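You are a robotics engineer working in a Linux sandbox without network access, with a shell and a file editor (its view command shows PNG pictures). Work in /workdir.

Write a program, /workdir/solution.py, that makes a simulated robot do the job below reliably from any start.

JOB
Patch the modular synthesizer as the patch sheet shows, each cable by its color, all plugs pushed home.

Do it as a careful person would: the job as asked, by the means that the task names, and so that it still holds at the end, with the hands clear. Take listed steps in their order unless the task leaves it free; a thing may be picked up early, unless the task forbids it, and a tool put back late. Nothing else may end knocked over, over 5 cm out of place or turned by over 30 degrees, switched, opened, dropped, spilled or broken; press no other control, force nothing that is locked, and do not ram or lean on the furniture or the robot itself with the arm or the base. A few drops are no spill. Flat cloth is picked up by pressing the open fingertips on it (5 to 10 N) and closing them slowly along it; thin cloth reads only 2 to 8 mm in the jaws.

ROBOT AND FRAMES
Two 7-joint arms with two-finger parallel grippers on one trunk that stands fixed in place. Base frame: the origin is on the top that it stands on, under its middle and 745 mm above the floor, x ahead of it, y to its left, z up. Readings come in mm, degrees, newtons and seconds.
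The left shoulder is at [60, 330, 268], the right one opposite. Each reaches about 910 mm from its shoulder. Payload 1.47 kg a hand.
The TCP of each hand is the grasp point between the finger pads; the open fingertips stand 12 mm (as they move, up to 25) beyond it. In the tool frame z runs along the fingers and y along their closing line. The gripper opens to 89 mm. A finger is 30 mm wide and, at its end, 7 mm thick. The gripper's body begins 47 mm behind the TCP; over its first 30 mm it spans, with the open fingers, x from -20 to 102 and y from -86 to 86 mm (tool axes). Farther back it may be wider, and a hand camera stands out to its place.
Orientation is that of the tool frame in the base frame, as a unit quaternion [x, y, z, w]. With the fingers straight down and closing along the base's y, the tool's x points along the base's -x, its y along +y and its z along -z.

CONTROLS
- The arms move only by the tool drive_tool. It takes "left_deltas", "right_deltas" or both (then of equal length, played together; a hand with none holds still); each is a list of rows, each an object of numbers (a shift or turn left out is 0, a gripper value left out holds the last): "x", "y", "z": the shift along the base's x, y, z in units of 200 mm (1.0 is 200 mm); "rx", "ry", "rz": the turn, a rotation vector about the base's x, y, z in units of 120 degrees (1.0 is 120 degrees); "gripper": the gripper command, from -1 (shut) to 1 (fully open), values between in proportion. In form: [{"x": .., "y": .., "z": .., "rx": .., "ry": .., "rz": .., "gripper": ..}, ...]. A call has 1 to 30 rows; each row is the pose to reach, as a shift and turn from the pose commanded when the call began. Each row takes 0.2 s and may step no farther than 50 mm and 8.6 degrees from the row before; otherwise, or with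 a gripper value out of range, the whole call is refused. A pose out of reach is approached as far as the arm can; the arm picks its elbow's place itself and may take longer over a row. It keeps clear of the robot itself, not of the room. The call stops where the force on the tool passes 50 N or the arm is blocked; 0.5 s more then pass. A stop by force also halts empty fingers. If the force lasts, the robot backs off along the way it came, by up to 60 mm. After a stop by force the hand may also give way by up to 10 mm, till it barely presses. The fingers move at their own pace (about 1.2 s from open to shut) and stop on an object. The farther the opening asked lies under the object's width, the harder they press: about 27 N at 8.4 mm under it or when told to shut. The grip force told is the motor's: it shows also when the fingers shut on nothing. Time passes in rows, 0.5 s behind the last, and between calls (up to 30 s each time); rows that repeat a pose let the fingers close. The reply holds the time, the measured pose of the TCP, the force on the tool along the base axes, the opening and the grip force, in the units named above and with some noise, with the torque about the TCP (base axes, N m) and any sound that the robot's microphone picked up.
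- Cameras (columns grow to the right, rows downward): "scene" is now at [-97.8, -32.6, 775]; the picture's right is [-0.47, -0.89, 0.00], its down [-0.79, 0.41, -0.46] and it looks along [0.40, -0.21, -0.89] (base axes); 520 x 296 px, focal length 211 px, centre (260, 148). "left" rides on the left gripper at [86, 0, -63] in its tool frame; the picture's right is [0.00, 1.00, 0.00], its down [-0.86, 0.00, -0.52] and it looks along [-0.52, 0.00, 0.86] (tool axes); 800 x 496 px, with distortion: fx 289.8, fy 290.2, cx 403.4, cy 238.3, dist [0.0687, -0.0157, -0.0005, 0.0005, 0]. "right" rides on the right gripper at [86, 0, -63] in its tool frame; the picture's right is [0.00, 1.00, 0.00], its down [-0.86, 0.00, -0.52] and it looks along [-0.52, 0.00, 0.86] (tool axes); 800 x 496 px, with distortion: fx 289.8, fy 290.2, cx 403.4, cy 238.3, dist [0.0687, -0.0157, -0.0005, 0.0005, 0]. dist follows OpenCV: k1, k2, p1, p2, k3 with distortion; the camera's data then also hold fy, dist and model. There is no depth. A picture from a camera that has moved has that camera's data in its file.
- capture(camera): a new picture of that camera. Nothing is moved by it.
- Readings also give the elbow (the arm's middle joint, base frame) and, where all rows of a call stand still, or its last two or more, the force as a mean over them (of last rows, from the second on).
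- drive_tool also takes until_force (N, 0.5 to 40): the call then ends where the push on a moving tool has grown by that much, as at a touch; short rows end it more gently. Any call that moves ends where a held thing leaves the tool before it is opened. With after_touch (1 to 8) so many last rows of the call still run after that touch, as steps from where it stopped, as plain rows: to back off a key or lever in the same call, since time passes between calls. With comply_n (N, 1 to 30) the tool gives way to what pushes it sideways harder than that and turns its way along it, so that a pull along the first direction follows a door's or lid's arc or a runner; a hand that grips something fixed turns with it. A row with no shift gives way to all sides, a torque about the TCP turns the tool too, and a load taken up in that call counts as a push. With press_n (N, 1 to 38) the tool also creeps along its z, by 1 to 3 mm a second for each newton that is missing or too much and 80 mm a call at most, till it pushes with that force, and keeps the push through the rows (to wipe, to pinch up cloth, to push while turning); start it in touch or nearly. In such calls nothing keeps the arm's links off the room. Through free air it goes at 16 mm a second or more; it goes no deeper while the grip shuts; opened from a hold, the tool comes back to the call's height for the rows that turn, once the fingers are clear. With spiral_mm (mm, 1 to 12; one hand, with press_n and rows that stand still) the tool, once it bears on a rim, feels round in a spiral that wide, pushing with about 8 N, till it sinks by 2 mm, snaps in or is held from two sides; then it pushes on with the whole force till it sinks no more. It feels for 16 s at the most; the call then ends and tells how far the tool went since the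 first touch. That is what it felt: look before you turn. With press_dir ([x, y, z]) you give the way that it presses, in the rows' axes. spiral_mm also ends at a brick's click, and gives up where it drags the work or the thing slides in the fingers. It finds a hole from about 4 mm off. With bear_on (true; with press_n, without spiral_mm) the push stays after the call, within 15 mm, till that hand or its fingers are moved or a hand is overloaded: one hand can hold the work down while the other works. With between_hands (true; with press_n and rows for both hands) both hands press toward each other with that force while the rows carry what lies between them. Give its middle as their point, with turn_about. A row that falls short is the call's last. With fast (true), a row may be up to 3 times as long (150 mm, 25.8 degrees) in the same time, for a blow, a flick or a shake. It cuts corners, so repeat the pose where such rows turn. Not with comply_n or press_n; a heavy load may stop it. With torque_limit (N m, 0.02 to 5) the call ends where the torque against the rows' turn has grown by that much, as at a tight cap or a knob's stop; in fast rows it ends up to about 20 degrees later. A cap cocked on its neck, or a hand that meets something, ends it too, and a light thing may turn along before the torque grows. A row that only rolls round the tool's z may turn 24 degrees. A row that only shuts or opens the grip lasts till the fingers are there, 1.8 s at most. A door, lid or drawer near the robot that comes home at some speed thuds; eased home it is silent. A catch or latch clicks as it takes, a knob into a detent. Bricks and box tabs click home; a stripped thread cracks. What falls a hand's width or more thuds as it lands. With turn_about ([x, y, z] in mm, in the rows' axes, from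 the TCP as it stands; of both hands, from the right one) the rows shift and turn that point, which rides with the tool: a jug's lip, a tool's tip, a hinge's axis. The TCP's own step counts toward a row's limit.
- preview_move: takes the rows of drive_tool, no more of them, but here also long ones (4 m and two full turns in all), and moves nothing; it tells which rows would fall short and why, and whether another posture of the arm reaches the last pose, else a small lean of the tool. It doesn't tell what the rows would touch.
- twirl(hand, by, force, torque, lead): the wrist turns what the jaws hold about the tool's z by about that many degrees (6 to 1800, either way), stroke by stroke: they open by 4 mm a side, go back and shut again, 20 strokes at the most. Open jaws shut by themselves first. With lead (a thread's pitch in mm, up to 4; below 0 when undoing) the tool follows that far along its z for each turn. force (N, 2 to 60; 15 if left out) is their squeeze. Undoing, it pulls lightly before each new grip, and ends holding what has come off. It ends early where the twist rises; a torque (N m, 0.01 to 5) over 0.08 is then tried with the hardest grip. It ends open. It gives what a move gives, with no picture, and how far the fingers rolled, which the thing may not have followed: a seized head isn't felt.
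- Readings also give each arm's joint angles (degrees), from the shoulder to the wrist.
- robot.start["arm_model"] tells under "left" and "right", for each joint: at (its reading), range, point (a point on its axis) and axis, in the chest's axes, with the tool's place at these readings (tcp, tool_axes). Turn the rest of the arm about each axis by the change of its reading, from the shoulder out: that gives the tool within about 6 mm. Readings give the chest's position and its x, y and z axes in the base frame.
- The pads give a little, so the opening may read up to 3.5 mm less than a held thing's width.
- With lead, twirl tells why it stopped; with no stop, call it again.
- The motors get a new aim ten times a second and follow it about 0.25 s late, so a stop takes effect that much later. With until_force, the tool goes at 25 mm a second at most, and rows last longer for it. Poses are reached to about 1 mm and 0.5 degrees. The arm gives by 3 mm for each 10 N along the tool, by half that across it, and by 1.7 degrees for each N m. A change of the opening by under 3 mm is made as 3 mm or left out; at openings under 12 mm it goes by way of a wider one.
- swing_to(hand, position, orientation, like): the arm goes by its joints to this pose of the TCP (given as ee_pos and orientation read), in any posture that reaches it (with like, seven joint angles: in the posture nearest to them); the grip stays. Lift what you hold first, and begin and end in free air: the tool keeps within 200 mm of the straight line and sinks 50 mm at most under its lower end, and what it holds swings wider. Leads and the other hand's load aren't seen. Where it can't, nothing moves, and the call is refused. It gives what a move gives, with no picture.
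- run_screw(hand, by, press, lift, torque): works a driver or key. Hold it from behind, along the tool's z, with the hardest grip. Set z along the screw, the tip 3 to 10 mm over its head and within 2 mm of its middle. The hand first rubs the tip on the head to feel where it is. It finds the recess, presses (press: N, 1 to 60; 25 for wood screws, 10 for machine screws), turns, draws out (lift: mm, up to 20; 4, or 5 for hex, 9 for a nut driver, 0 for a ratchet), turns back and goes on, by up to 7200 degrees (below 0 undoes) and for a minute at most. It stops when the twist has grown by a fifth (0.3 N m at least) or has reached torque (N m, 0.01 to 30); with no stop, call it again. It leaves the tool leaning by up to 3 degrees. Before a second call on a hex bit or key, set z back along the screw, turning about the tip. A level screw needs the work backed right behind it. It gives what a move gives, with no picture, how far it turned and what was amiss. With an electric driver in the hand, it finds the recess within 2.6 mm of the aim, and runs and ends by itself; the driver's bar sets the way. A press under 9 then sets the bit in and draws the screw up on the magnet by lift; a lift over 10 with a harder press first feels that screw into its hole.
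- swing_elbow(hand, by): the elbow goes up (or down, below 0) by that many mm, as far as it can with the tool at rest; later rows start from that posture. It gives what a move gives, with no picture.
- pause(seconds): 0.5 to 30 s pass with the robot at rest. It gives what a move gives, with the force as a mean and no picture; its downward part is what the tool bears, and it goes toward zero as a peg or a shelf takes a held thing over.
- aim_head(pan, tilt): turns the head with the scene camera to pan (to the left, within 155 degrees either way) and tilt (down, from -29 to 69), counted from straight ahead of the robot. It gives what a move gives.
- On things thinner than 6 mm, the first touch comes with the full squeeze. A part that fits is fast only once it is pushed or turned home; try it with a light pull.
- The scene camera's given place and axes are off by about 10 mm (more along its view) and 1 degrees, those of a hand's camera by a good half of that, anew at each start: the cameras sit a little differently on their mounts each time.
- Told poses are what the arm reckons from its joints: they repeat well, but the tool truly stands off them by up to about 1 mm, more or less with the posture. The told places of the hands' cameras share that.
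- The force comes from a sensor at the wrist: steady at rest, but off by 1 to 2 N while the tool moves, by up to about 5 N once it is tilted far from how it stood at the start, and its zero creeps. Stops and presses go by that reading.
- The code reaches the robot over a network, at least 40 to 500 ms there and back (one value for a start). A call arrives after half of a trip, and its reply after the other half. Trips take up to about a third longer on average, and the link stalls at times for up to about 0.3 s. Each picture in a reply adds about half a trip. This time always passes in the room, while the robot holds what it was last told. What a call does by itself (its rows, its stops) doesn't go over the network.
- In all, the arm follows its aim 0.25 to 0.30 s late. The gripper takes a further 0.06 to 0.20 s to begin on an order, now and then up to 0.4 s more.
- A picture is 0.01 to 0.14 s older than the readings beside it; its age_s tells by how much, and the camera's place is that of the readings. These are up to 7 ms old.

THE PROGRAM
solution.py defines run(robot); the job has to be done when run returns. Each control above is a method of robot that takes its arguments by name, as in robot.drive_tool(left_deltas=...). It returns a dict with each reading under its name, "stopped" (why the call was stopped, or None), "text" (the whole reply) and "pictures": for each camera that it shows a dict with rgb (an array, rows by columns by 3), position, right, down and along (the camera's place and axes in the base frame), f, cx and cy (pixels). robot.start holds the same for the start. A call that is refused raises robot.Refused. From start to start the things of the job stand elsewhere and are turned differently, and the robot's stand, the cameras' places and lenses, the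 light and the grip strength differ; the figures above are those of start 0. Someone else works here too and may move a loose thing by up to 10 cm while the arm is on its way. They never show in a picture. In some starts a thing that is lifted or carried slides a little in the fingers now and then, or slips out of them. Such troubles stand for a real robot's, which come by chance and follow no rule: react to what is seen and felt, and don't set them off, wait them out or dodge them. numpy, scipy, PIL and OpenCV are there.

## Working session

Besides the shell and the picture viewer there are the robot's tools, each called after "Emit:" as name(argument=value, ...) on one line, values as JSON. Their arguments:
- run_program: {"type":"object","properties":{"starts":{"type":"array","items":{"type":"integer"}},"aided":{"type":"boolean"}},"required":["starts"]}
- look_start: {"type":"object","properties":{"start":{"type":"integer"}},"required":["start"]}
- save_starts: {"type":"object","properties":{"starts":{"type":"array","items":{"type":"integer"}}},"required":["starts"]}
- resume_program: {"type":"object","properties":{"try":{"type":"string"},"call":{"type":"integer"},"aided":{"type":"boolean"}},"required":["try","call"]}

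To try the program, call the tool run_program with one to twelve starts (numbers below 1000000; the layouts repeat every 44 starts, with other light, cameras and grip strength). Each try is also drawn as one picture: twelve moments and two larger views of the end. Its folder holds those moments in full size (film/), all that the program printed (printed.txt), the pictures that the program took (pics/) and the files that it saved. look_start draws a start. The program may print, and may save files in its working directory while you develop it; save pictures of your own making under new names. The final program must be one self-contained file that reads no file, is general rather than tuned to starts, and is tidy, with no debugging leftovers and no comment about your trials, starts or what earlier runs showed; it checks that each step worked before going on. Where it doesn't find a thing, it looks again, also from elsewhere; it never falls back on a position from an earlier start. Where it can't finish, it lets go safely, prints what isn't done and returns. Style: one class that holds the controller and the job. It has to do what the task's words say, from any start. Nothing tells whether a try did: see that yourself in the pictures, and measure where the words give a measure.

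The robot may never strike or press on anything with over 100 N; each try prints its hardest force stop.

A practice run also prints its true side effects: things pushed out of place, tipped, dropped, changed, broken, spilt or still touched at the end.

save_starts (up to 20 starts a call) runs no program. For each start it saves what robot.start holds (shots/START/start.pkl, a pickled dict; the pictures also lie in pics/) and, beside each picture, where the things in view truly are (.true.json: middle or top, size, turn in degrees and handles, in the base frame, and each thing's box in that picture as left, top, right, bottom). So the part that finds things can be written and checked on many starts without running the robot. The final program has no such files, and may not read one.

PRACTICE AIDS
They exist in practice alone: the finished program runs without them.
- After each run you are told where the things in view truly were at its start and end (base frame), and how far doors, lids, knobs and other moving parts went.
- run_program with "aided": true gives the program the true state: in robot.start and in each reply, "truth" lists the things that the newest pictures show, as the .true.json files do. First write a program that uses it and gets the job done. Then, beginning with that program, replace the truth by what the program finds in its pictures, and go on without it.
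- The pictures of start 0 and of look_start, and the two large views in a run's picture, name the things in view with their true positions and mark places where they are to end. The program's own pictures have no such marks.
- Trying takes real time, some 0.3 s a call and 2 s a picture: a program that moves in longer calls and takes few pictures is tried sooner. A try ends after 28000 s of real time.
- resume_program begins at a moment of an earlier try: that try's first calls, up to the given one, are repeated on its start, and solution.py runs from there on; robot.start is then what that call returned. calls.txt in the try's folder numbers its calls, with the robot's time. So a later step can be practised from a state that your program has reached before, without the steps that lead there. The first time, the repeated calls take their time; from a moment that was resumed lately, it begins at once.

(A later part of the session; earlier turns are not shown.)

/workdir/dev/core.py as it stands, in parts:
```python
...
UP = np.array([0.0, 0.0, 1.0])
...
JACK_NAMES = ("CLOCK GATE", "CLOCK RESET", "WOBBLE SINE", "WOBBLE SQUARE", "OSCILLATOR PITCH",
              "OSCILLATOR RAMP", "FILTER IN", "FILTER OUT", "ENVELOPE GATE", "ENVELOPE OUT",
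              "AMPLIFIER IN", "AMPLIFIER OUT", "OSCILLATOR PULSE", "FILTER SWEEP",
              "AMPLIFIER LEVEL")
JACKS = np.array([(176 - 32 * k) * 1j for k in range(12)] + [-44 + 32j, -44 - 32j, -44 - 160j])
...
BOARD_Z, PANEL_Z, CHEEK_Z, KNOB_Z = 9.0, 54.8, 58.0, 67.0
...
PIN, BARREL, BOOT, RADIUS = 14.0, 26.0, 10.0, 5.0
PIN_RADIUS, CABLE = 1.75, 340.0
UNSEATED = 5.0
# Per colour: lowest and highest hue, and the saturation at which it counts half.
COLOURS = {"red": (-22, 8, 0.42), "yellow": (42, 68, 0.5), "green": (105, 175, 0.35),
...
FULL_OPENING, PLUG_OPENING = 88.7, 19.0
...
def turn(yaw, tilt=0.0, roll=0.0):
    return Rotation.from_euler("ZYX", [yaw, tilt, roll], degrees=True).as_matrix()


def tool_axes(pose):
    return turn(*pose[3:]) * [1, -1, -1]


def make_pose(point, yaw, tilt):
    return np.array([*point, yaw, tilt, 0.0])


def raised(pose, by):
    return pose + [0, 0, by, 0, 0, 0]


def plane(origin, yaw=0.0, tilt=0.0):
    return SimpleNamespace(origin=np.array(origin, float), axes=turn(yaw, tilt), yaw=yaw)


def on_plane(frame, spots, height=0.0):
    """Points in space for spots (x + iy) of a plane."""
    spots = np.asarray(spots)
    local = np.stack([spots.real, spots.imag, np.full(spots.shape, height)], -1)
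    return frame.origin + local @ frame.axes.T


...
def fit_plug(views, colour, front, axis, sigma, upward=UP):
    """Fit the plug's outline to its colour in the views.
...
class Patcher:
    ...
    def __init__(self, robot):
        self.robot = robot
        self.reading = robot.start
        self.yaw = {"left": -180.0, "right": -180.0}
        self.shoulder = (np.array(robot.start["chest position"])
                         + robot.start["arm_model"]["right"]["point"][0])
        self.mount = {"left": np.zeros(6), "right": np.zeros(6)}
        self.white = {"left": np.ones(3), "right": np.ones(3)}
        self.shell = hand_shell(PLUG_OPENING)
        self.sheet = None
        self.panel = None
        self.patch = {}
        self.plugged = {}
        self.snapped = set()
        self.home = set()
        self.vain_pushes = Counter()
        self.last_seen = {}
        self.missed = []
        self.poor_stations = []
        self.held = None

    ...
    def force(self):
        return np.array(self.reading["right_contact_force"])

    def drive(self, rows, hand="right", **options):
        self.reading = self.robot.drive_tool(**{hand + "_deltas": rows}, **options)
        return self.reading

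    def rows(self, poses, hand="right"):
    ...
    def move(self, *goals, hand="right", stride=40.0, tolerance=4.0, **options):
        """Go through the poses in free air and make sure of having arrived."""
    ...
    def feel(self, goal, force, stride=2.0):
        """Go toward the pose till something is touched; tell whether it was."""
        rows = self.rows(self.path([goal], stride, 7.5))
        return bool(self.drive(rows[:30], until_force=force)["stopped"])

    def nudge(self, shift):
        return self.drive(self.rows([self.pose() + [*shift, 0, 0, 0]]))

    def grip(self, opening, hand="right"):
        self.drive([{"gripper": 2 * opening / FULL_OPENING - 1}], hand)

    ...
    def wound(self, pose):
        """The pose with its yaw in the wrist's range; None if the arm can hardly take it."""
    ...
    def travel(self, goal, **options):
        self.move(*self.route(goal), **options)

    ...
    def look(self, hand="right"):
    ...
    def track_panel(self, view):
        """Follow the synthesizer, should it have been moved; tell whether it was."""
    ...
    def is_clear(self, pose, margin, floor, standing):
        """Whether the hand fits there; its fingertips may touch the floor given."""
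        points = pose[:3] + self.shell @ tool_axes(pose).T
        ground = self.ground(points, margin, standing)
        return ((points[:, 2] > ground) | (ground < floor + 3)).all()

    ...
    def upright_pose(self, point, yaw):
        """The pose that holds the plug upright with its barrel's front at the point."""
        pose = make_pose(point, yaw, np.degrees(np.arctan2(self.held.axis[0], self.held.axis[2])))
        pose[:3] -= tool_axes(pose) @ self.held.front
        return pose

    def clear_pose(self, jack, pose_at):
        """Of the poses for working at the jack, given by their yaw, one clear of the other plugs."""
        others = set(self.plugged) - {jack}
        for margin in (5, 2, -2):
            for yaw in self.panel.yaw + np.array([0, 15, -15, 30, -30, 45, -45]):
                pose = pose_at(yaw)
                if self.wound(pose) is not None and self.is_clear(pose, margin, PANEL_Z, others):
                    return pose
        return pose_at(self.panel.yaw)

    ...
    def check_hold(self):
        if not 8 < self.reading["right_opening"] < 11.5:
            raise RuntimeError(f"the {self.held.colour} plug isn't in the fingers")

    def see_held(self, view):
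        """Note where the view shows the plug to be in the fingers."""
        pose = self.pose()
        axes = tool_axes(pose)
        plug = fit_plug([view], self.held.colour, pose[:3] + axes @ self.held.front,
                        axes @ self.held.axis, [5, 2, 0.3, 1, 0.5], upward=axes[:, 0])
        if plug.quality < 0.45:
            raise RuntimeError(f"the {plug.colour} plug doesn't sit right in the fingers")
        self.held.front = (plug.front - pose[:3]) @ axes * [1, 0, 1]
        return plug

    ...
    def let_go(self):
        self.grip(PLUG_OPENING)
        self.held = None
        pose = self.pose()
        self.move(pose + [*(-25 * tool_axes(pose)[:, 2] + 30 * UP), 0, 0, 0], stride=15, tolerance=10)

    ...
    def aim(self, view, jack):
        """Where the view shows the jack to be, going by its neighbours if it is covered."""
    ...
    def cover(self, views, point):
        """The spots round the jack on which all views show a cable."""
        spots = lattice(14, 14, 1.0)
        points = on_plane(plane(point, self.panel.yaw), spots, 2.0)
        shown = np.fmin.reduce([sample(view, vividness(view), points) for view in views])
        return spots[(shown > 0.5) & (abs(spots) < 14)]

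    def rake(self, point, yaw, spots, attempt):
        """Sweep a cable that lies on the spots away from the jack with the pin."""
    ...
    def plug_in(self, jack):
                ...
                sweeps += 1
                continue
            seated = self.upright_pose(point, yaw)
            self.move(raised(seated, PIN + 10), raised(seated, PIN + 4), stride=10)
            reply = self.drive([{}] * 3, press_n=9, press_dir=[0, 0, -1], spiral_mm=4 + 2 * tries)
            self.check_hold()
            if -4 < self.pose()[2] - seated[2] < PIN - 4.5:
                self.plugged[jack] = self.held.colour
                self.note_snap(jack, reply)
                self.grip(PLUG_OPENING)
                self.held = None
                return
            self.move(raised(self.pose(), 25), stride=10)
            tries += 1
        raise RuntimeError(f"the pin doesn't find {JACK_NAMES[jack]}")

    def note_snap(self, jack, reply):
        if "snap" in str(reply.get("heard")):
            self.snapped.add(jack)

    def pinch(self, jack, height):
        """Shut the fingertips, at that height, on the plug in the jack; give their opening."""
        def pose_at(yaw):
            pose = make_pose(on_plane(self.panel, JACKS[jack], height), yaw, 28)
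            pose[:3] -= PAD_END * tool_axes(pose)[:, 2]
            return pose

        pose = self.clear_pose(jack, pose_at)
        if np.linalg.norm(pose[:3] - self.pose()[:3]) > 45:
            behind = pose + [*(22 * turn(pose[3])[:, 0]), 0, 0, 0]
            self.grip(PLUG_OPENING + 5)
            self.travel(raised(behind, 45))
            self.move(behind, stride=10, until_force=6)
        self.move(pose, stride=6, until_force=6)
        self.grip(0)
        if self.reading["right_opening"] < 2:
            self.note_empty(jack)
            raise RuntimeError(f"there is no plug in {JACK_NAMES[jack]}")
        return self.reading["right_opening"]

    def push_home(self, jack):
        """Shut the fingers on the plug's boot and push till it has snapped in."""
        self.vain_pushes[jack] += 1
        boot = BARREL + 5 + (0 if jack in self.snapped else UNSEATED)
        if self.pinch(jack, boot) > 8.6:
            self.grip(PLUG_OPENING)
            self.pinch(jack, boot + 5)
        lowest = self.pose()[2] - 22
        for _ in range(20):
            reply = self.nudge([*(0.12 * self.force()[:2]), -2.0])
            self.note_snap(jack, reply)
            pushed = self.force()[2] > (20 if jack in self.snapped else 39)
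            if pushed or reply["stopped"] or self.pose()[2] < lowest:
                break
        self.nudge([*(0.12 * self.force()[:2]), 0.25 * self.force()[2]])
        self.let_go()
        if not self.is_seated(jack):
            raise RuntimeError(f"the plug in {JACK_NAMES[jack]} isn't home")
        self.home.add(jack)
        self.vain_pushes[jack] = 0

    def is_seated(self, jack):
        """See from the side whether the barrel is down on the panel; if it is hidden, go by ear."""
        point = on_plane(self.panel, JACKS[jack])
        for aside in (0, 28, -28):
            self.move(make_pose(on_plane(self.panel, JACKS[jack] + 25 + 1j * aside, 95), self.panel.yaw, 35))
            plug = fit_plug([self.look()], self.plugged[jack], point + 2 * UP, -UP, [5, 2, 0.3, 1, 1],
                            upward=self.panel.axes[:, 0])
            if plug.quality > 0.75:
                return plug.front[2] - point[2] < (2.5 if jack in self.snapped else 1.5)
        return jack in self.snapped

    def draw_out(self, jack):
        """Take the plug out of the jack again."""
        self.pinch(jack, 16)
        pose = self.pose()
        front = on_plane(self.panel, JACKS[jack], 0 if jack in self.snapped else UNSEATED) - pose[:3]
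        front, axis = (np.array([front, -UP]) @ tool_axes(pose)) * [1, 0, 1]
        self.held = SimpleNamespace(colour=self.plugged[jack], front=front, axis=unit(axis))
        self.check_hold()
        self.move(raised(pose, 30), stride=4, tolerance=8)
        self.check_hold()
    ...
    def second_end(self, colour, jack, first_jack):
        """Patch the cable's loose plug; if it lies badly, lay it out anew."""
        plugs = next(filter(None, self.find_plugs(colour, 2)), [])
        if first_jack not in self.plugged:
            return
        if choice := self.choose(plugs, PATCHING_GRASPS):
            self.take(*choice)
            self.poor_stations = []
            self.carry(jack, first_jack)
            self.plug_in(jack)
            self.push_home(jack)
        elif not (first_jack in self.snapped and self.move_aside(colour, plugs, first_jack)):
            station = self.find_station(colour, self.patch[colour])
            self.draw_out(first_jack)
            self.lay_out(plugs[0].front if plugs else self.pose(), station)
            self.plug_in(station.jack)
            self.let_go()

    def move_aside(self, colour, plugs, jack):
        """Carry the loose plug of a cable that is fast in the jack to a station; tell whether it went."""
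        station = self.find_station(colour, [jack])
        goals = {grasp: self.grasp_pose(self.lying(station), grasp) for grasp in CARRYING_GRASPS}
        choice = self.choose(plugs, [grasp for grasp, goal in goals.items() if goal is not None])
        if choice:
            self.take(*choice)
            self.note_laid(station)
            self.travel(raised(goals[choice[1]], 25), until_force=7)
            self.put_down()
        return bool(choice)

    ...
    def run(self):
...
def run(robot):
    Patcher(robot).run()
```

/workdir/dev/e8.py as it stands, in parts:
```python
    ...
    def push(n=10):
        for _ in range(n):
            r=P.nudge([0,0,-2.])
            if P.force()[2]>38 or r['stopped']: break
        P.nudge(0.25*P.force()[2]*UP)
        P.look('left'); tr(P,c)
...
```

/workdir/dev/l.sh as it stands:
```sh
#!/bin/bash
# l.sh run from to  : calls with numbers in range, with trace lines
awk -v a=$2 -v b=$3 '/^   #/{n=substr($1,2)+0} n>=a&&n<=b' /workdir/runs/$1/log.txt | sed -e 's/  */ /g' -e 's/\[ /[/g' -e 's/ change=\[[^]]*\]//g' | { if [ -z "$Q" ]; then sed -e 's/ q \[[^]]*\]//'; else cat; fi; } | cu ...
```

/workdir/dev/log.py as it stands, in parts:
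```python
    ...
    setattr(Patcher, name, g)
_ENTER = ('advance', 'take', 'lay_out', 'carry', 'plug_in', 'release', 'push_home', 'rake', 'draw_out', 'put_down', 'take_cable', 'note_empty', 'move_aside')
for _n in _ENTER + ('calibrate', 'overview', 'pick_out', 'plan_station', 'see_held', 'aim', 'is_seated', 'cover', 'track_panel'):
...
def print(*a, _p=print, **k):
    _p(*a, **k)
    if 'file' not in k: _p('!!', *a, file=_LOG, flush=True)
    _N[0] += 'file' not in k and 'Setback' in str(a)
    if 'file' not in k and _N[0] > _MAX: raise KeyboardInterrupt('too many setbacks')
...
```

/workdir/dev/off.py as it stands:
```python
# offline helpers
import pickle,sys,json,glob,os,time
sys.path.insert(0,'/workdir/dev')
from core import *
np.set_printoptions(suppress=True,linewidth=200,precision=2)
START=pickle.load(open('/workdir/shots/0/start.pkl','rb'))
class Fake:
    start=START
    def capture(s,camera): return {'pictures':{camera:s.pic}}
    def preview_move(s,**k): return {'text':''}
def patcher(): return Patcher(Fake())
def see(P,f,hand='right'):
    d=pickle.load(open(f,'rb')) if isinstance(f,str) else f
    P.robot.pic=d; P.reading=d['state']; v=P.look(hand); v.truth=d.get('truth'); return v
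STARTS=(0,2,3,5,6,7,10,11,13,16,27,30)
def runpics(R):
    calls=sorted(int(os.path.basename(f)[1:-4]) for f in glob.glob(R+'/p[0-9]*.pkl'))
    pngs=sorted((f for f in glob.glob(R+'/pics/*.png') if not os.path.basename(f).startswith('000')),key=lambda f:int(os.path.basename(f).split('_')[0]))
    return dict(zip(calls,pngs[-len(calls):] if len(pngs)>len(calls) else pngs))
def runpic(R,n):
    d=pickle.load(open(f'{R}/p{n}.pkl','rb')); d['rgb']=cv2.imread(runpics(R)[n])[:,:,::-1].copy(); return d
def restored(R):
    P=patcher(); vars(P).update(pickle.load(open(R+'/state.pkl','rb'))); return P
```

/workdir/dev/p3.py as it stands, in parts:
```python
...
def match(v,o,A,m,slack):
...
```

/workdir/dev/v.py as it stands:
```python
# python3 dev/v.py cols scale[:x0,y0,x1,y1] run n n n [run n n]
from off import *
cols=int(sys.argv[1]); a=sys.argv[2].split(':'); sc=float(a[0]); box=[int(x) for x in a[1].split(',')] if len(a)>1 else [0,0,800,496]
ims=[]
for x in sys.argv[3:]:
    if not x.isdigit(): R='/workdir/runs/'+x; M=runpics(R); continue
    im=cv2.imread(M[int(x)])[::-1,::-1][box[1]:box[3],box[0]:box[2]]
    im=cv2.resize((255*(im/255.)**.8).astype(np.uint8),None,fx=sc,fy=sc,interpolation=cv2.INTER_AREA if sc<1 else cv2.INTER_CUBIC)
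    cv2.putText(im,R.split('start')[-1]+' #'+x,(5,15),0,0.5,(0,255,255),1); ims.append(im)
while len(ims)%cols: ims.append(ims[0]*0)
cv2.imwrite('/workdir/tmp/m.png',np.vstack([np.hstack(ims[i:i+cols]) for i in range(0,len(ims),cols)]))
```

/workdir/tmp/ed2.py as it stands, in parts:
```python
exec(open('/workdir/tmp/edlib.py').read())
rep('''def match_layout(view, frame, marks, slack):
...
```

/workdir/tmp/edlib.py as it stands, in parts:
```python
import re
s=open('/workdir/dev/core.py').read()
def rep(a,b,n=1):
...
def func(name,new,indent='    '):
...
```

View /workdir/tmp/m.png

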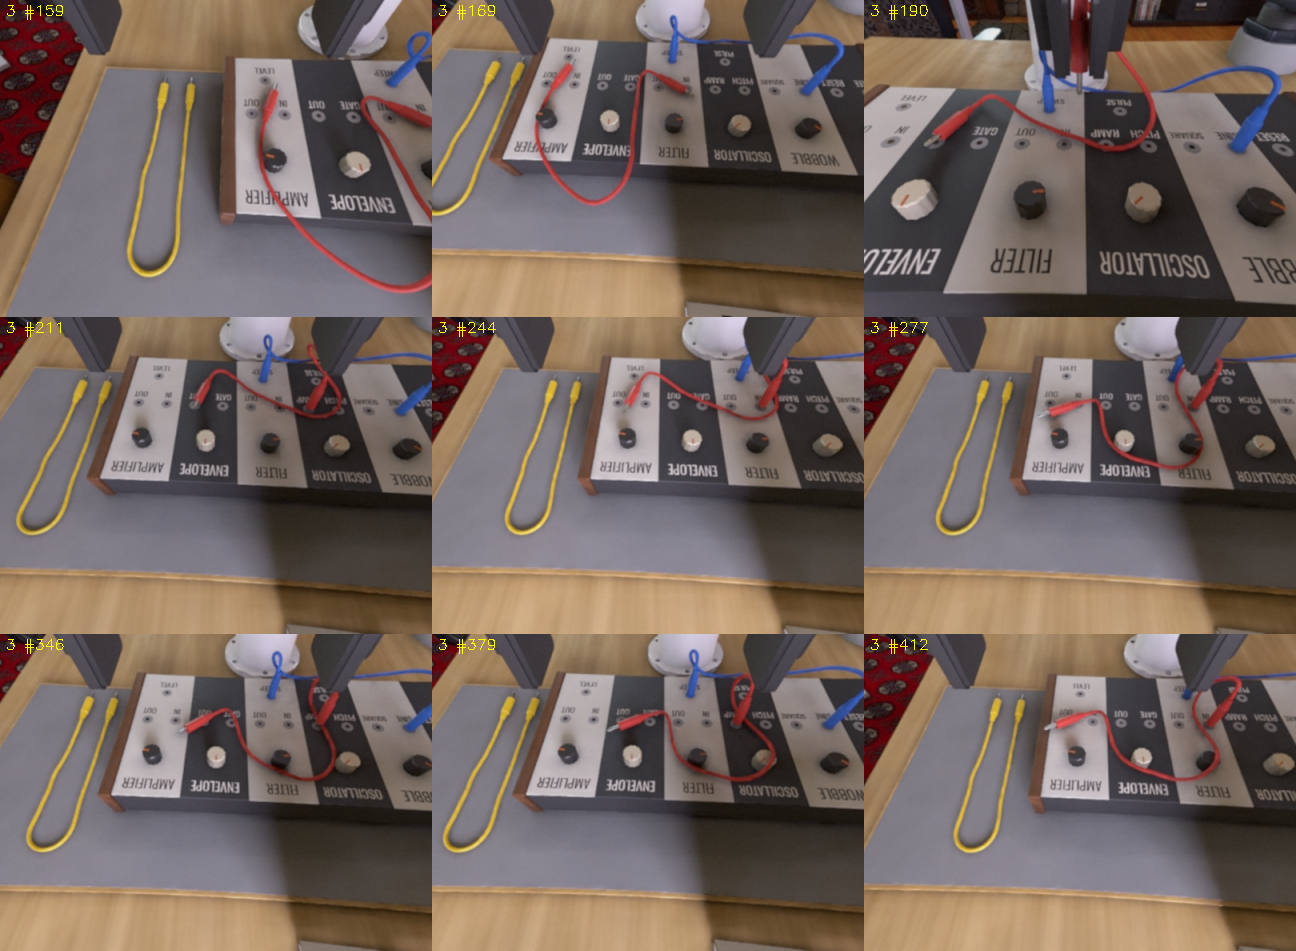

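```bash
cd /workdir && cat > dev/st.py <<'E'
# python3 dev/st.py run... : per insertion: true tilt, offsets, spiral time and sink
import re,sys,ast,numpy as np,glob
for R in sys.argv[1:]:
  for D in sorted(glob.glob(f'/workdir/runs/{R}*')):
    L=open(D+'/log.txt').read().split('\n'); print('==',D.split('/')[-1])
    vec=lambda s:np.array([float(x) for x in re.findall(r'-?\d+\.?\d*',s)])
    g='';prev=None;fr=None;tr=None
    for i,l in enumerate(L):
        if l.startswith('> take'): g=l[l.rfind('('):]
        if l.startswith('> draw_out'): g='draw'
        if l.startswith('> plug_in'): j=l[10:]
        if l.startswith('< see_held'):
            fr=vec(re.search(r'front=\[(.*?)\]',l)[1]); q=float(re.search(r'quality=([\d.]+)',l)[1]); c=re.search(r'colour=(\w+)',l)[1]; tr=None
            if L[i+1].startswith('  truth'):
                T=[t for t in ast.literal_eval(L[i+1][8:]) if np.linalg.norm(np.array(t[0])-fr)<25]; tr=T[0] if T else None
        m=re.match(r'   #(\d+) t(\d+) r\d+ \[(.*?)\]',l)
        if m:
            cur=(int(m[1]),int(m[2]),vec(m[3]))
            if 'spiral' in l:
                print(f'#{cur[0]} {c:6s}{j:5s}{g:22s} q{q:.2f} tilt',tr and tr[2],'d',tr and np.round(np.array(tr[0])-fr-[0,0,10],1),'t',cur[1]-prev[1],'went',np.round(cur[2]-prev[2],1),'o',re.search(r' o ([\d.]+)',l)[1],re.search(r'STOP \d+ (.{12})',l)[1] if 'STOP' in l else '')
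            prev=cur
        if l.startswith('< is_seated') and L[i+1].startswith('  truth'):
            f=vec(re.search(r'front=\[(.*?)\]',L[i-1])[1]); T=[t for t in ast.literal_eval(L[i+1][8:]) if np.linalg.norm(np.array(t[0])-f)<22]
            if T and (T[0][0][2]!=65 or abs(f[2]-55)>0.8): print('     seat',f[2],re.search(r'quality=([\d.]{4})',L[i-1])[1],T[0][0][2])
E
python3 dev/st.py 015 016
```

```text
== 015_start0
#52 blue  (13) (30, 30, 0, False))    q0.97 tilt 1 d [ 0.2 -2.   0. ] t 4 went [  1.1  -1.5 -13.3] o 9.5 it sank and 
#82 blue  (2)  (30, 30, 0, False))    q0.96 tilt 5 d [-0.1 -1.4 -0.3] t 5 went [  0.5  -1.2 -12.8] o 9.2 it sank and 
#152 red   (5)  (30, 30, 0, False))    q0.87 tilt 5 d [-0.8 -2.2 -0.6] t 10 went [  1.2  -2.8 -14.1] o 9.5 it sank and 
#182 red   (6)  (30, 30, 0, False))    q0.97 tilt 1 d [ 1.  -1.3  0.1] t 6 went [  0.1  -1.7 -13.8] o 9.2 it sank and 
#260 green (14) (30, 30, 0, False))    q0.72 tilt 1 d [ 0.6 -1.3  0.1] t 21 went [  6.1   1.2 -53.9] o 9.5 
#514 green (9)  (30, 30, 0, False))    q0.74 tilt 173 d [-0.5 -1.8 12.7] t 20 went [  3.    4.1 -20.7] o 9.5 
#558 green (14) (30, 30, -16, False))  q0.86 tilt 13 d [ 1.7 -1.2  0.4] t 10 went [ -4.9  -2.9 -13.4] o 9.5 it sank and 
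#597 yellow(7)  (30, 30, 0, False))    q0.97 tilt 1 d [ 0.6 -1.9  0.4] t 8 went [  1.2  -2.6 -12.7] o 9.5 it sank and 
== 015_start2
#61 blue  (13) (30, 30, 0, False))    q0.90 tilt 1 d [ 0.2  1.7 -0.1] t 3 went [  1.7   1.1 -12.5] o 9.6 it sank and 
#91 blue  (2)  (30, 30, 0, False))    q0.97 tilt 1 d [ 0.7  2.2 -0.4] t 12 went [  1.4  -1.2 -15.8] o 9.6 it sank and 
#157 red   (5)  (30, 30, 0, False))    q0.84 tilt 1 d [0.5 1.9 0.3] t 4 went [  0.7   1.  -13.2] o 9.6 it sank and 
#196 red   (6)  (30, 30, 0, False))    q0.83 tilt 1 d [0.7 1.6 0.1] t 4 went [  1.6   0.9 -13.6] o 9.6 it sank and 
#270 green (14) (30, 30, 0, False))    q0.68 tilt 1 d [ 1.2  2.6 -0.2] t 21 went [ -3.4   2.5 -54.4] o 9.6 
#368 green (9)  (30, 30, 0, False))    q0.21 tilt 180 d [-2.3  0.3 12.6] t 19 went [  0.9  -1.  -18.1] o 9.6 
== 015_start3
#64 blue  (13) (30, 30, 0, False))    q0.91 tilt 1 d [-0.2  2.   0.6] t 4 went [  1.2   0.8 -12.2] o 9.5 it sank and 
#94 blue  (2)  (30, 30, 0, False))    q0.92 tilt 1 d [-0.2  1.4 -0.1] t 3 went [  1.2   0.6 -13.3] o 9.5 it sank and 
#166 red   (5)  (30, 30, 0, False))    q0.93 tilt 2 d [0.3 1.1 0.6] t 4 went [  0.7  -0.4 -13.5] o 9.5 it sank and 
#199 red   (5)  draw                   q0.97 tilt 3 d [0.7 1.2 0.9] t 11 went [  0.2   1.3 -13.4] o 9.5 it sank and 
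#229 red   (6)  (30, 30, 16, False))   q0.87 tilt 2 d [1.  1.4 0.2] t 6 went [ -0.8  -0.7 -13.6] o 9.5 it sank and 
#337 green (14) (30, 30, 0, False))    q0.77 tilt 3 d [ 0.   2.3 -0.5] t 5 went [  1.5   1.1 -11.7] o 9.5 it sank and 
#499 green (9)  (48, 26, 0, False))    q0.89 tilt 18 d [-2.3  1.8  0. ] t 6 went [  0.1   2.5 -13.5] o 9.5 it sank and 
#532 green (14) draw                   q0.86 tilt 1 d [-1.   2.5  0.2] t 9 went [  0.9  -0.7 -13.5] o 9.5 it sank and 
== 015_start5
#52 blue  (13) (30, 30, 0, False))    q0.92 tilt 1 d [ 0.2  0.8 -0.5] t 13 went [  1.6   0.2 -14.8] o 9.7 it sank and 
#82 blue  (2)  (30, 30, 0, False))    q0.90 tilt 6 d [-0.1  1.  -1.2] t 17 went [  1.9  -1.  -16.2] o 9.7 
#151 red   (5)  (30, 30, 0, False))    q0.94 tilt 6 d [ 0.6  0.2 -0.2] t 14 went [  1.    0.6 -14.2] o 9.7 it sank and 
#181 red   (6)  (30, 30, 0, False))    q0.88 tilt 1 d [ 1.2  0.9 -0.5] t 11 went [  2.1  -0.9 -15. ] o 9.7 it sank and 
#290 green (14) (30, 30, 0, False))    q0.79 tilt 5 d [ 1.8  1.  -0.3] t 6 went [ -0.9  -0.4 -12. ] o 9.7 it sank and 
#359 green (9)  draw                   q0.81 tilt 1 d [ 1.1  2.4 -0.3] t 9 went [  1.1   1.5 -12.8] o 9.7 it sank and 
#397 green (14) draw                   q0.90 tilt 2 d [ 0.8  1.1 -0.5] t 20 went [ -2.2  -4.4 -51.3] o 9.7 
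#460 green (14) (40, 29, 0, False))    q0.87 tilt 12 d [-1.1  0.7 -0.3] t 10 went [  1.9  -0.3 -13.8] o 9.7 it sank and 
#493 green (14) draw                   q0.94 tilt 0 d [ 1.8  1.5 -0.1] t 5 went [  1.    0.4 -13.2] o 9.7 it sank and 
#532 yellow(10) (30, 30, 0, False))    q0.78 tilt 18 d [-0.3  0.4 -1.9] t 10 went [ -3.4  -1.7 -13.1] o 9.7 it sank and 
#562 yellow(7)  (48, 26, 0, False))    q0.78 tilt 21 d [-1.5  1.7 -0.5] t 3 went [  0.6   0.1 -11.9] o 9.7 it sank and 
== 016_start0
#52 blue  (13) (30, 30, 0, False))    q0.99 tilt 1 d [ 0.9 -1.3  0.6] t 4 went [  1.   -0.6 -12.1] o 9.5 it sank and 
#82 blue  (2)  (30, 30, 0, False))    q0.95 tilt 1 d [ 1.1 -1.4  0.1] t 3 went [  1.1  -0.3 -12. ] o 9.5 it sank and 
     seat 60.0 0.93 71.0
#175 red   (6)  (30, 30, 0, False))    q0.97 tilt 1 d [ 0.2 -1.4  0.3] t 6 went [  0.7  -2.3 -12.3] o 9.5 it sank and 
#205 red   (5)  (30, 30, 16, False))   q0.86 tilt 1 d [ 1.4 -1.3  1.1] t 4 went [  0.1  -0.6 -13.3] o 9.5 it sank and 
#279 yellow(10) (30, 30, 0, False))    q0.85 tilt 1 d [ 0.1 -1.8 -0.3] t 4 went [  0.6  -1.4 -13.2] o 9.5 it sank and 
#309 yellow(7)  (40, 29, 0, False))    q0.87 tilt 12 d [-0.7 -1.5  0.2] t 5 went [  0.3  -1.9 -12.3] o 9.5 it sank and 
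#378 green (14) (30, 30, 0, False))    q0.53 tilt 1 d [-1.4 -2.8  0.3] t 4 went [  0.2  -1.1 -13.2] o 9.5 it sank and 
#408 green (9)  (40, 29, -16, False))  q0.89 tilt 11 d [-1.1 -1.3  0. ] t 5 went [  1.5  -1.7 -11.1] o 9.5 it sank and 
== 016_start2
#52 blue  (13) (30, 30, 0, False))    q0.91 tilt 1 d [ 0.7  2.5 -0.2] t 5 went [  2.1   0.7 -12.9] o 9.6 it sank and 
#82 blue  (2)  (30, 30, 0, False))    q0.98 tilt 1 d [ 0.9  2.5 -0.3] t 10 went [  0.3   0.5 -14.1] o 9.6 it sank and 
#149 red   (6)  (30, 30, 0, False))    q0.84 tilt 1 d [1.  2.9 0.6] t 3 went [  1.7   0.7 -13.6] o 9.6 it sank and 
#179 red   (5)  (30, 30, 0, False))    q0.79 tilt 1 d [0.5 2.9 3. ] t 5 went [  0.    1.2 -16.2] o 9.6 it sank and 
#248 yellow(10) (30, 30, 0, False))    q0.76 tilt 1 d [0.1 2.2 0.1] t 4 went [  1.    1.2 -12.5] o 9.6 it sank and 
#278 yellow(7)  (40, 29, 0, False))    q0.84 tilt 11 d [-1.7  3.4 -0.5] t 14 went [ -0.4   0.7 -14.4] o 9.6 it sank and 
#345 green (14) (30, 30, 0, False))    q0.64 tilt 1 d [ 1.5  1.9 -0.3] t 3 went [  1.3   0.5 -13.6] o 9.6 it sank and 
#375 green (9)  (48, 26, 0, False))    q0.83 tilt 18 d [-2.5  3.  -0.6] t 11 went [ -0.8   1.  -11.7] o 9.6 it sank and 
#458 pink  (0)  (30, 30, 0, False))    q0.97 tilt 1 d [ 1.   2.4 -0.1] t 3 went [  1.2   1.3 -12.8] o 9.6 it sank and 
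#488 pink  (8)  (30, 30, 0, False))    q0.85 tilt 1 d [0.5 2.  0.3] t 4 went [  0.9   0.9 -14. ] o 9.6 it sank and 
== 016_start3
#52 blue  (13) (30, 30, 0, False))    q0.93 tilt 1 d [ 0.1  1.6 -0.1] t 5 went [  0.8   0.6 -12.6] o 9.5 it sank and 
#82 blue  (2)  (30, 30, 0, False))    q0.98 tilt 3 d [1.7 1.2 0.6] t 4 went [  0.6   1.  -13.7] o 9.5 it sank and 
     seat 54.7 0.94 66.0
#149 red   (6)  (30, 30, 0, False))    q0.90 tilt 8 d [0.9 1.3 0.4] t 16 went [ -4.9  -2.9 -14.3] o 9.5 it sank and 
#203 red   (5)  (30, 30, 0, False))    q0.91 tilt 1 d [0.1 1.  0.3] t 5 went [  0.7   0.8 -13.4] o 9.5 it sank and 
#236 red   (6)  draw                   q0.86 tilt 2 d [0.2 1.8 0.2] t 5 went [  0.1   0.7 -13. ] o 9.5 it sank and 
#269 red   (6)  draw                   q0.90 tilt 1 d [-0.6  1.2 -0.2] t 12 went [  1.4   1.  -14. ] o 9.5 it sank and 
#338 red   (5)  draw                   q0.91 tilt 2 d [0.2 1.5 0.1] t 6 went [ -2.    1.6 -11.1] o 9.1 it sank and 
#371 red   (5)  draw                   q0.93 tilt 1 d [-0.7  0.9  0.7] t 11 went [  1.7  -0.8 -14.3] o 9.5 it sank and 
#404 red   (6)  draw                   q0.87 tilt 3 d [-0.3  1.5  0.3] t 19 went [  1.9   0.3 -15.1] o 9.5 
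#437 red   (5)  draw                   q0.96 tilt 2 d [0.3 1.5 0.7] t 12 went [  0.    1.1 -14.7] o 9.5 it sank and 
#475 red   (6)  (30, 30, -16, False))  q0.89 tilt 5 d [1.2 1.1 0.7] t 18 went [ 4.9 -1.2 -6.9] o 9.5 
#482 red   (6)  (30, 30, -16, False))  q0.87 tilt 3 d [1.4 1.6 0.5] t 6 went [ -1.9   0.8 -12.6] o 9.5 it sank and 
#534 yellow(10) (30, 30, 0, False))    q0.82 tilt 1 d [0.8 1.8 0.5] t 4 went [  1.4  -0.4 -14.1] o 9.5 it sank and 
#564 yellow(7)  (40, 29, 0, False))    q0.81 tilt 11 d [-1.1  2.1  0.1] t 4 went [  1.    0.1 -12.6] o 9.1 it sank and 
== 016_start5
#52 blue  (13) (30, 30, 0, False))    q0.94 tilt 1 d [ 0.5  0.9 -0.5] t 3 went [  1.1   1.2 -12.7] o 9.7 it sank and 
#82 blue  (2)  (30, 30, 0, False))    q0.95 tilt 1 d [ 1.1  1.3 -0.6] t 12 went [ -0.3   0.3 -14.6] o 9.7 it sank and 
#149 red   (6)  (30, 30, 0, False))    q0.87 tilt 1 d [ 0.1  0.4 -0.4] t 3 went [  1.4   0.6 -12.6] o 9.7 it sank and 
#179 red   (5)  (30, 30, 16, False))   q0.93 tilt 1 d [ 0.7  0.7 -0.2] t 3 went [  1.3   1.5 -12.9] o 9.7 it sank and 
#252 yellow(10) (30, 30, 0, False))    q0.86 tilt 1 d [ 0.8  0.9 -0.9] t 12 went [  1.2   0.6 -13.4] o 9.7 it sank and 
#282 yellow(7)  (40, 29, 0, False))    q0.83 tilt 10 d [-1.3  1.2 -0.3] t 13 went [ -0.2   0.4 -14.7] o 9.7 it sank and 
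#350 green (14) (30, 30, 0, False))    q0.47 tilt 5 d [ 1.5  0.4 -0.1] t 4 went [  1.2   0.7 -11.3] o 9.7 it sank and 
#380 green (9)  (40, 29, -16, False))  q0.61 tilt 11 d [-0.6 -0.3 -0.1] t 12 went [ -0.5   0.6 -12.6] o 9.7 it sank and 
#466 pink  (0)  (30, 30, 0, False))    q0.89 tilt 5 d [1.6 0.8 0.1] t 4 went [  0.9   0.4 -12.6] o 9.7 it sank and 
#496 pink  (8)  (30, 30, 0, False))    q0.89 tilt 1 d [ 0.9  0.8 -0.3] t 4 went [  2.3   1.3 -12.6] o 9.7 it sank and 
     seat 56.5 0.97 67.0
```

```bash
cd /workdir && dev/l.sh 016_start0 120 140 | cut -c1-120; dev/l.sh 016_start3 84 96 | cut -c1-120;  python3 dev/v.py 3 2:300,100,500,340 016_start0 376 016_start5 348 378 016_start2 343 246 177
```

```text
 #120 t214 r1 [232.5 -333.3 149.1] [1.3 34.8 -0.3] F [0.2 0. 0. ] o 24.0 
 #121 t216 r6 [281.9 -187.5 158.1] [2.2 28.2 0.3] F [0.1 0. 0. ] o 24.0 
 #122 t219 r5 [281. -188.7 112.1] [1.5 27.8 0. ] F [0.1 0. 0.2] o 24.0 {'until_force': 6} 
 #123 t220 r4 [259.6 -188.4 113.2] [1.8 27.9 -0. ] F [0.5 -0.1 0.6] o 24.0 {'until_force': 6} 
 #124 t222 r1 [259.6 -188.4 113. ] [1.8 27.9 -0. ] F [0.1 0. 0. ] o 6.0 
 #125 t223 r1 [259.8 -188.4 112.9] [1.8 28.1 -0. ] F [-1.2 -0.8 5.6] o 6.0 
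 #126 t224 r1 [260.3 -188.4 112.6] [1.9 28.2 -0.1] F [-1.9 -1.6 11.6] o 6.0 
 #127 t224 r1 [260.6 -188.3 112.5] [1.8 28.2 -0. ] F [-2. -1.6 16.5] o 6.0 
 #128 t225 r1 [261.3 -188. 112.6] [1.8 28.2 -0. ] F [-2.6 -2.3 22. ] o 6.0 
 #129 t226 r1 [261.6 -188.1 112.5] [1.8 28.2 0.1] F [-2.6 -2.4 24.8] o 6.0 
 #130 t227 r1 [262.4 -188.5 111.7] [2. 28.2 0.3] F [-2.8 -1.9 29.2] o 6.0 
 #131 t228 r1 [262.5 -188.5 109.7] [2. 28.2 0.3] F [-2.1 -2.5 29.9] o 6.8 
 #132 t229 r1 [262.3 -189.1 107.2] [2. 28.1 0.3] F [-1.8 -1.2 28. ] o 6.8 
 #133 t230 r1 [262. -188.9 105.8] [2. 28.2 0.3] F [-2.1 -2.1 30.1] o 7.1 
 #134 t231 r1 [261.8 -189.5 101.8] [2. 28.1 0.3] F [-1.6 -2.1 23.9] o 7.1 snap
 #135 t231 r1 [259.9 -189.9 101.2] [1.8 27.7 -0. ] F [2.8 0.9 4.4] o 7.1 
 #136 t233 r1 [259.8 -190. 101.1] [1.8 27.8 -0. ] F [0. 0.1 0.1] o 19.2 
 #137 t234 r4 [268.9 -190.5 150.8] [1.6 28.2 -0.2] F [0. 0.4 0. ] o 19.2 
 #138 t235 r1 [272.8 -188.6 149.7] [1.8 34.9 0.1] F [0.5 -0.1 -0.2] o 19.2 
 #139 PIC 25 right
 fit {colour=blue front=[247.7 -188.9 54.7] axis=[-0.0, -0.0, -1.0] views=1 quality=0.93650687}
< is_seated True
 truth [([247.0, -190.0, 65.0], -79.0, 1), ([207.0, -335.0, 65.0], 84.0, 0)]
 #140 t238 r7 [282.7 -29.6 270.3] [0. 0.1 0.1] F [0.1 0. 0.2] o 19.2 
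 #84 t201 r5 [273.2 -199.2 112.3] [-1.1 28. -0.2] F [0.6 -0.3 0.4] o 19.8 {'until_force': 6} 
 #85 t203 r1 [273.5 -199.3 112.3] [-1.2 28. -0.1] F [0.4 -0.7 0.4] o 6.1 
 #86 t204 r1 [274.1 -199.2 112.3] [-1.2 28.2 -0.1] F [-0.7 -1. 5.5] o 6.1 
 #87 t205 r1 [274.3 -199.1 112.2] [-1.1 28.2 -0. ] F [-0.4 -0.9 10.6] o 6.1 
 #88 t206 r1 [274.8 -198.8 111.7] [-1.1 28.2 -0. ] F [-1.4 -1.3 13.2] o 6.1 
 #89 t208 r1 [274.8 -198.8 111.4] [-1. 28.2 0.2] F [-2.2 -0.2 17.6] o 6.1 
 #90 t209 r1 [275.1 -198.7 110.2] [-1. 28.2 0.1] F [-2.3 -0.8 19.3] o 6.1 
 #91 t210 r1 [275. -198.3 107.9] [-1. 28.2 0.1] F [-2.2 -0.9 20.7] o 6.1 snap
 #92 t211 r1 [273.5 -199. 108. ] [-1. 27.8 0.2] F [1.5 1.2 4.6] o 6.1 
 #93 t213 r1 [273.4 -199. 108. ] [-1. 27.8 0.2] F [0.2 -0.3 0.5] o 18.6 
 #94 t214 r4 [283.5 -200.4 158.4] [-1.3 28. -0.3] F [0.3 -0.1 0.3] o 18.6 
 #95 t216 r1 [286.8 -199.3 149.1] [-1.1 35.2 0.2] F [0.4 -0.1 0.9] o 18.6 
 #96 PIC 23 right
 fit {colour=blue front=[261.3 -199. 54.7] axis=[-0.0, 0.005, -1.0] views=1 quality=0.9483329}
< is_seated True
 truth [([262.0, -199.0, 66.0], -82.0, 1), ([214.0, -341.0, 71.0], 98.0, 0)]
> advance (blue, None)
> push_home (13)
```

View /workdir/tmp/m.png

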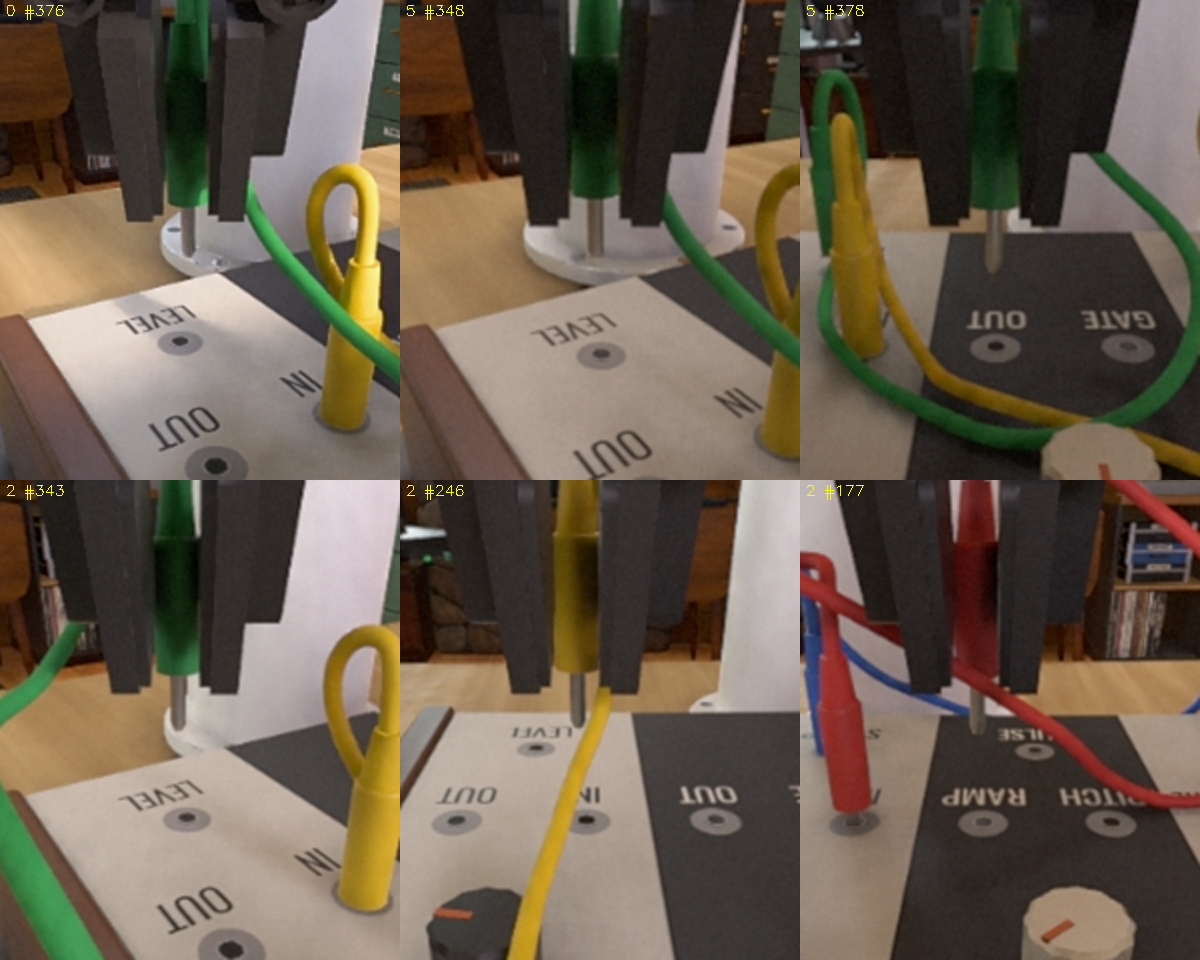

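```bash
cd /workdir && cat tmp/edlib.py && cat > tmp/ed3.py <<'E'
exec(open('/workdir/tmp/edlib.py').read())
func('clear_pose','''    def clear_pose(self, jack, pose_at, lead=0.0):
        """Of the poses for working at the jack, given by their yaw, one clear of the other plugs.

        The hand comes in from its camera's side over the lead. After a balk it comes another way.
        """
        others = set(self.plugged) - {jack}
        clear = []
        for margin, yaw in product((5, 2, -2), self.panel.yaw + np.array([0, 15, -15, 30, -30, 45, -45])):
            pose = pose_at(yaw)
            if yaw not in clear and self.wound(pose) is not None and all(
                    self.is_clear(drawn_back(pose, way), margin, PANEL_Z, others)
                    for way in {0, lead / 2, lead}):
                clear.append(yaw)
        return pose_at(clear[self.balks[jack] % len(clear)] if clear else self.panel.yaw)
''',4)
rep('''def plane(origin''','''def drawn_back(pose, by):
    """The pose shifted level toward its camera's side."""
    return pose + [*(by * turn(pose[3])[:, 0]), 0, 0, 0]


def plane(origin''')
rep('''        self.vain_pushes = Counter()
''','''        self.vain_pushes = Counter()
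        self.balks = Counter()
''')
func('see_held','''    def see_held(self, view):
        """Note where the view shows the plug to be in the fingers, if it shows that well."""
        pose = self.pose()
        axes = tool_axes(pose)
        plug = fit_plug([view], self.held.colour, pose[:3] + axes @ self.held.front,
                        axes @ self.held.axis, [5, 2, 0.3, 1, 0.5], upward=axes[:, 0])
        if plug.quality > 0.35:
            self.held.front = (plug.front - pose[:3]) @ axes * [1, 0, 1]
        return plug
''',4)
func('plug_in','''    def sight_jack(self, jack):
        """Bring the held plug over the jack and clear that; give the pose that would seat the plug."""
        for sweep in range(5):
            point = on_plane(self.panel, JACKS[jack])
            yaw = self.clear_pose(jack, lambda yaw: self.upright_pose(point + UNSEATED * UP, yaw))[3]
            aside = np.copysign(20, self.pose()[1] - point[1]) * turn(yaw)[:, 1]
            views = []
            for shift, tilt in ((aside + 55 * UP, 18), (24 * UP, 30)):
                pose = self.upright_pose(point + PIN * UP + shift, yaw)
                self.move(make_pose(pose[:3], yaw, tilt), stride=15, tolerance=8)
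                views.append(self.look())
            self.check_hold()
            if self.track_panel(views[0]):
                self.move(raised(self.pose(), 40))
                continue
            self.see_held(views[1])
            point = self.aim(views[1], jack)
            spots = self.cover(views, point)
            if (abs(spots) < 5.5).sum() <= 6 or sweep == 4:
                return self.upright_pose(point, yaw)
            self.rake(point, yaw, spots, sweep)
        raise RuntimeError("the synthesizer doesn't stay in place")

    def set_pin(self, jack, seated, offset):
        """Lower the pin that far off the jack, feel round for it if need be; tell whether it is in."""
        def deep_enough():
            return -4 < self.pose()[2] - seated[2] < PIN - 4.5

        seated = drawn_back(seated, offset)
        self.move(raised(seated, PIN + 10), raised(seated, PIN + 4), stride=10)
        touched = self.feel(raised(seated, -4), 6.0, stride=1.2)
        self.note_snap(jack)
        if not touched or deep_enough():
            return touched and deep_enough()
        self.drive([{}] * 3, press_n=9, press_dir=[0, 0, -1], spiral_mm=4.5)
        self.note_snap(jack)
        if not deep_enough():
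            return False
        pose, aside = self.pose(), turn(seated[3])[:, 1]
        forces = []
        for shift in (2.0, -2.0, 0.0):
            self.drive(self.rows([pose + [*(shift * aside), 0, 0, 0]]))
            forces.append(self.force() @ aside)
        return forces[1] - forces[0] > 2.5

    def plug_in(self, jack):
        """Set the held plug's pin into the jack, as far as it goes with a light push.

        The camera hardly sees the plug lean toward it or away, so the search goes that way.
        """
        for offset in (0, -4, 4, 0):
            is_in = self.set_pin(jack, self.sight_jack(jack), offset)
            self.check_hold()
            if is_in:
                self.plugged[jack] = self.held.colour
                self.grip(PLUG_OPENING)
                self.held = None
                return
            self.move(raised(self.pose(), 25), stride=10)
        self.balks[jack] += 1
        raise RuntimeError(f"the pin doesn't find {JACK_NAMES[jack]}")
''',4)
func('note_snap','''    def note_snap(self, jack):
        if "snap" in str(self.reading.get("heard")):
            self.snapped.add(jack)
''',4)
rep('''        pose = self.clear_pose(jack, pose_at)
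        if np.linalg.norm(pose[:3] - self.pose()[:3]) > 45:
            behind = pose + [*(22 * turn(pose[3])[:, 0]), 0, 0, 0]
            self.grip(PLUG_OPENING + 5)
            self.travel(raised(behind, 45))
            self.move(behind, stride=10, until_force=6)
        self.move(pose, stride=6, until_force=6)
        self.grip(0)
''','''        lead = 0 if np.linalg.norm(pose_at(self.pose()[3])[:3] - self.pose()[:3]) < 45 else 22
        pose = self.clear_pose(jack, pose_at, lead)
        self.balks[jack] += 1
        if lead:
            self.grip(PLUG_OPENING + 5)
            self.travel(raised(drawn_back(pose, lead), 45))
            self.move(drawn_back(pose, lead), stride=10, until_force=6)
        self.move(pose, stride=6, until_force=6)
        self.balks[jack] -= 1
        self.grip(0)
''')
func('push_home','''    def push_home(self, jack):
        """Shut the fingers on the plug's boot and push till it has snapped in and goes no farther."""
        boot = BARREL + 5 + (0 if jack in self.snapped else UNSEATED)
        if self.pinch(jack, boot) > 8.6:
            self.grip(PLUG_OPENING)
            self.pinch(jack, boot + 5)
        self.vain_pushes[jack] += 1
        lowest, sliding, enough = self.pose()[2] - 22, 0.0, FIRM_PUSH
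        for _ in range(22):
            stopped = self.nudge([*(0.12 * self.force()[:2]), -2.0])["stopped"]
            sliding = max(sliding, self.force()[2])
            if jack not in self.snapped:
                self.note_snap(jack)
                enough = min(sliding + 10, FIRM_PUSH) if jack in self.snapped else FIRM_PUSH
            if self.force()[2] > enough or stopped or self.pose()[2] < lowest:
                break
        self.nudge([*(0.12 * self.force()[:2]), 0.25 * self.force()[2]])
        self.let_go()
        if not self.is_seated(jack):
            raise RuntimeError(f"the plug in {JACK_NAMES[jack]} isn't home")
        self.home.add(jack)
        self.vain_pushes[jack] = 0
''',4)
func('is_seated','''    def is_seated(self, jack):
        """See from the side whether the barrel is down on the panel; if it is hidden, go by ear.

        A cable may hide the barrel's foot, so a plug that snapped and was pushed again may seem higher.
        """
        point = on_plane(self.panel, JACKS[jack])
        allowed = 3.5 if jack in self.snapped and self.vain_pushes[jack] > 1 else 1.2
        gaps = []
        for aside in (0, 28, -28):
            self.move(make_pose(on_plane(self.panel, JACKS[jack] + 25 + 1j * aside, 95), self.panel.yaw, 35))
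            plug = fit_plug([self.look()], self.plugged[jack], point + 2 * UP, -UP, [5, 2, 0.3, 1, 1],
                            upward=self.panel.axes[:, 0])
            if plug.quality > 0.75:
                gaps.append(plug.front[2] - point[2])
                if gaps[-1] < allowed:
                    return True
        if gaps and min(gaps) > 4:
            self.snapped.discard(jack)
        return not gaps and jack in self.snapped
''',4)
rep('''UNSEATED = 5.0
''','''UNSEATED, FIRM_PUSH = 5.0, 41.0
''')
rep('''        elif not (first_jack in self.snapped and self.move_aside(colour, plugs, first_jack)):
''','''        elif not self.move_aside(colour, plugs, first_jack):
''')
rep('''that is fast in the jack to a station''','''that is in the jack to a station''')
open('/workdir/dev/core.py','w').write(s)
E
python3 tmp/ed3.py && sed -i "s/^_ENTER = ('advance',/_ENTER = ('advance', 'set_pin',/" dev/log.py && cat dev/core.py dev/log.py > solution.py && python3 -c "import solution" && rm -f log.txt; grep -n "^ *2[01][0-9] " runs/016_start3/calls.txt | cut -c1-100 | head -20; head -5 runs/016_start3/calls.txt | cut -c1-150
```

```text
import re
s=open('/workdir/dev/core.py').read()
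def rep(a,b,n=1):
    global s
    assert s.count(a)>=1,a
    s=s.replace(a,b,n)
def func(name,new,indent='    '):
    global s
    m=re.search(r'^%s(@staticmethod\n%s)?def %s\(.*?(?=^%s(def |# ----|@static)|^def |^class |\Z)'%(indent,indent,name,indent),s,re.S|re.M)
    assert m,name
    tail='\n\n' if indent else '\n\n\n'
    if indent and s[m.end():].startswith('def '): tail='\n\n\n'
    s=s[:m.start()]+(new.strip('\n')+tail if new else '')+s[m.end():]

200:200 458.1 s drive_tool
201:201 458.4 s capture
202:202 460.5 s drive_tool
203:203 464.9 s drive_tool
204:204 466.4 s drive_tool
205:205 467.5 s drive_tool
206:206 469.1 s drive_tool
207:207 471.5 s drive_tool
208:208 473.6 s drive_tool
209:209 473.9 s capture
210:210 475.8 s drive_tool
211:211 476.1 s capture
212:212 478.1 s drive_tool
213:213 478.5 s capture
214:214 484.0 s drive_tool
215:215 484.4 s capture
216:216 487.2 s drive_tool
217:217 487.5 s capture
218:218 490.6 s drive_tool
219:219 490.9 s capture
1 1.3 s drive_tool
2 3.0 s drive_tool
3 3.4 s capture
4 7.3 s drive_tool
5 7.7 s captureTraceback (most recent call last):
  File "/workdir/tmp/ed3.py", line 2, in <module>
    func('clear_pose','''    def clear_pose(self, jack, pose_at, lead=0.0):
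    ~~~~^^^^^^^^^^^^^^^^^^^^^^^^^^^^^^^^^^^^^^^^^^^^^^^^^^^^^^^^^^^^^^^^^^^
            """Of the poses for working at the jack, given by their yaw, one clear of the other plugs.
            ^^^^^^^^^^^^^^^^^^^^^^^^^^^^^^^^^^^^^^^^^^^^^^^^^^^^^^^^^^^^^^^^^^^^^^^^^^^^^^^^^^^^^^^^^^
    ...<11 lines>...
            return pose_at(clear[self.balks[jack] % len(clear)] if clear else self.panel.yaw)
            ^^^^^^^^^^^^^^^^^^^^^^^^^^^^^^^^^^^^^^^^^^^^^^^^^^^^^^^^^^^^^^^^^^^^^^^^^^^^^^^^^
    ''',4)
    ^^^^^^
  File "<string>", line 10, in func
AssertionError: clear_pose
```

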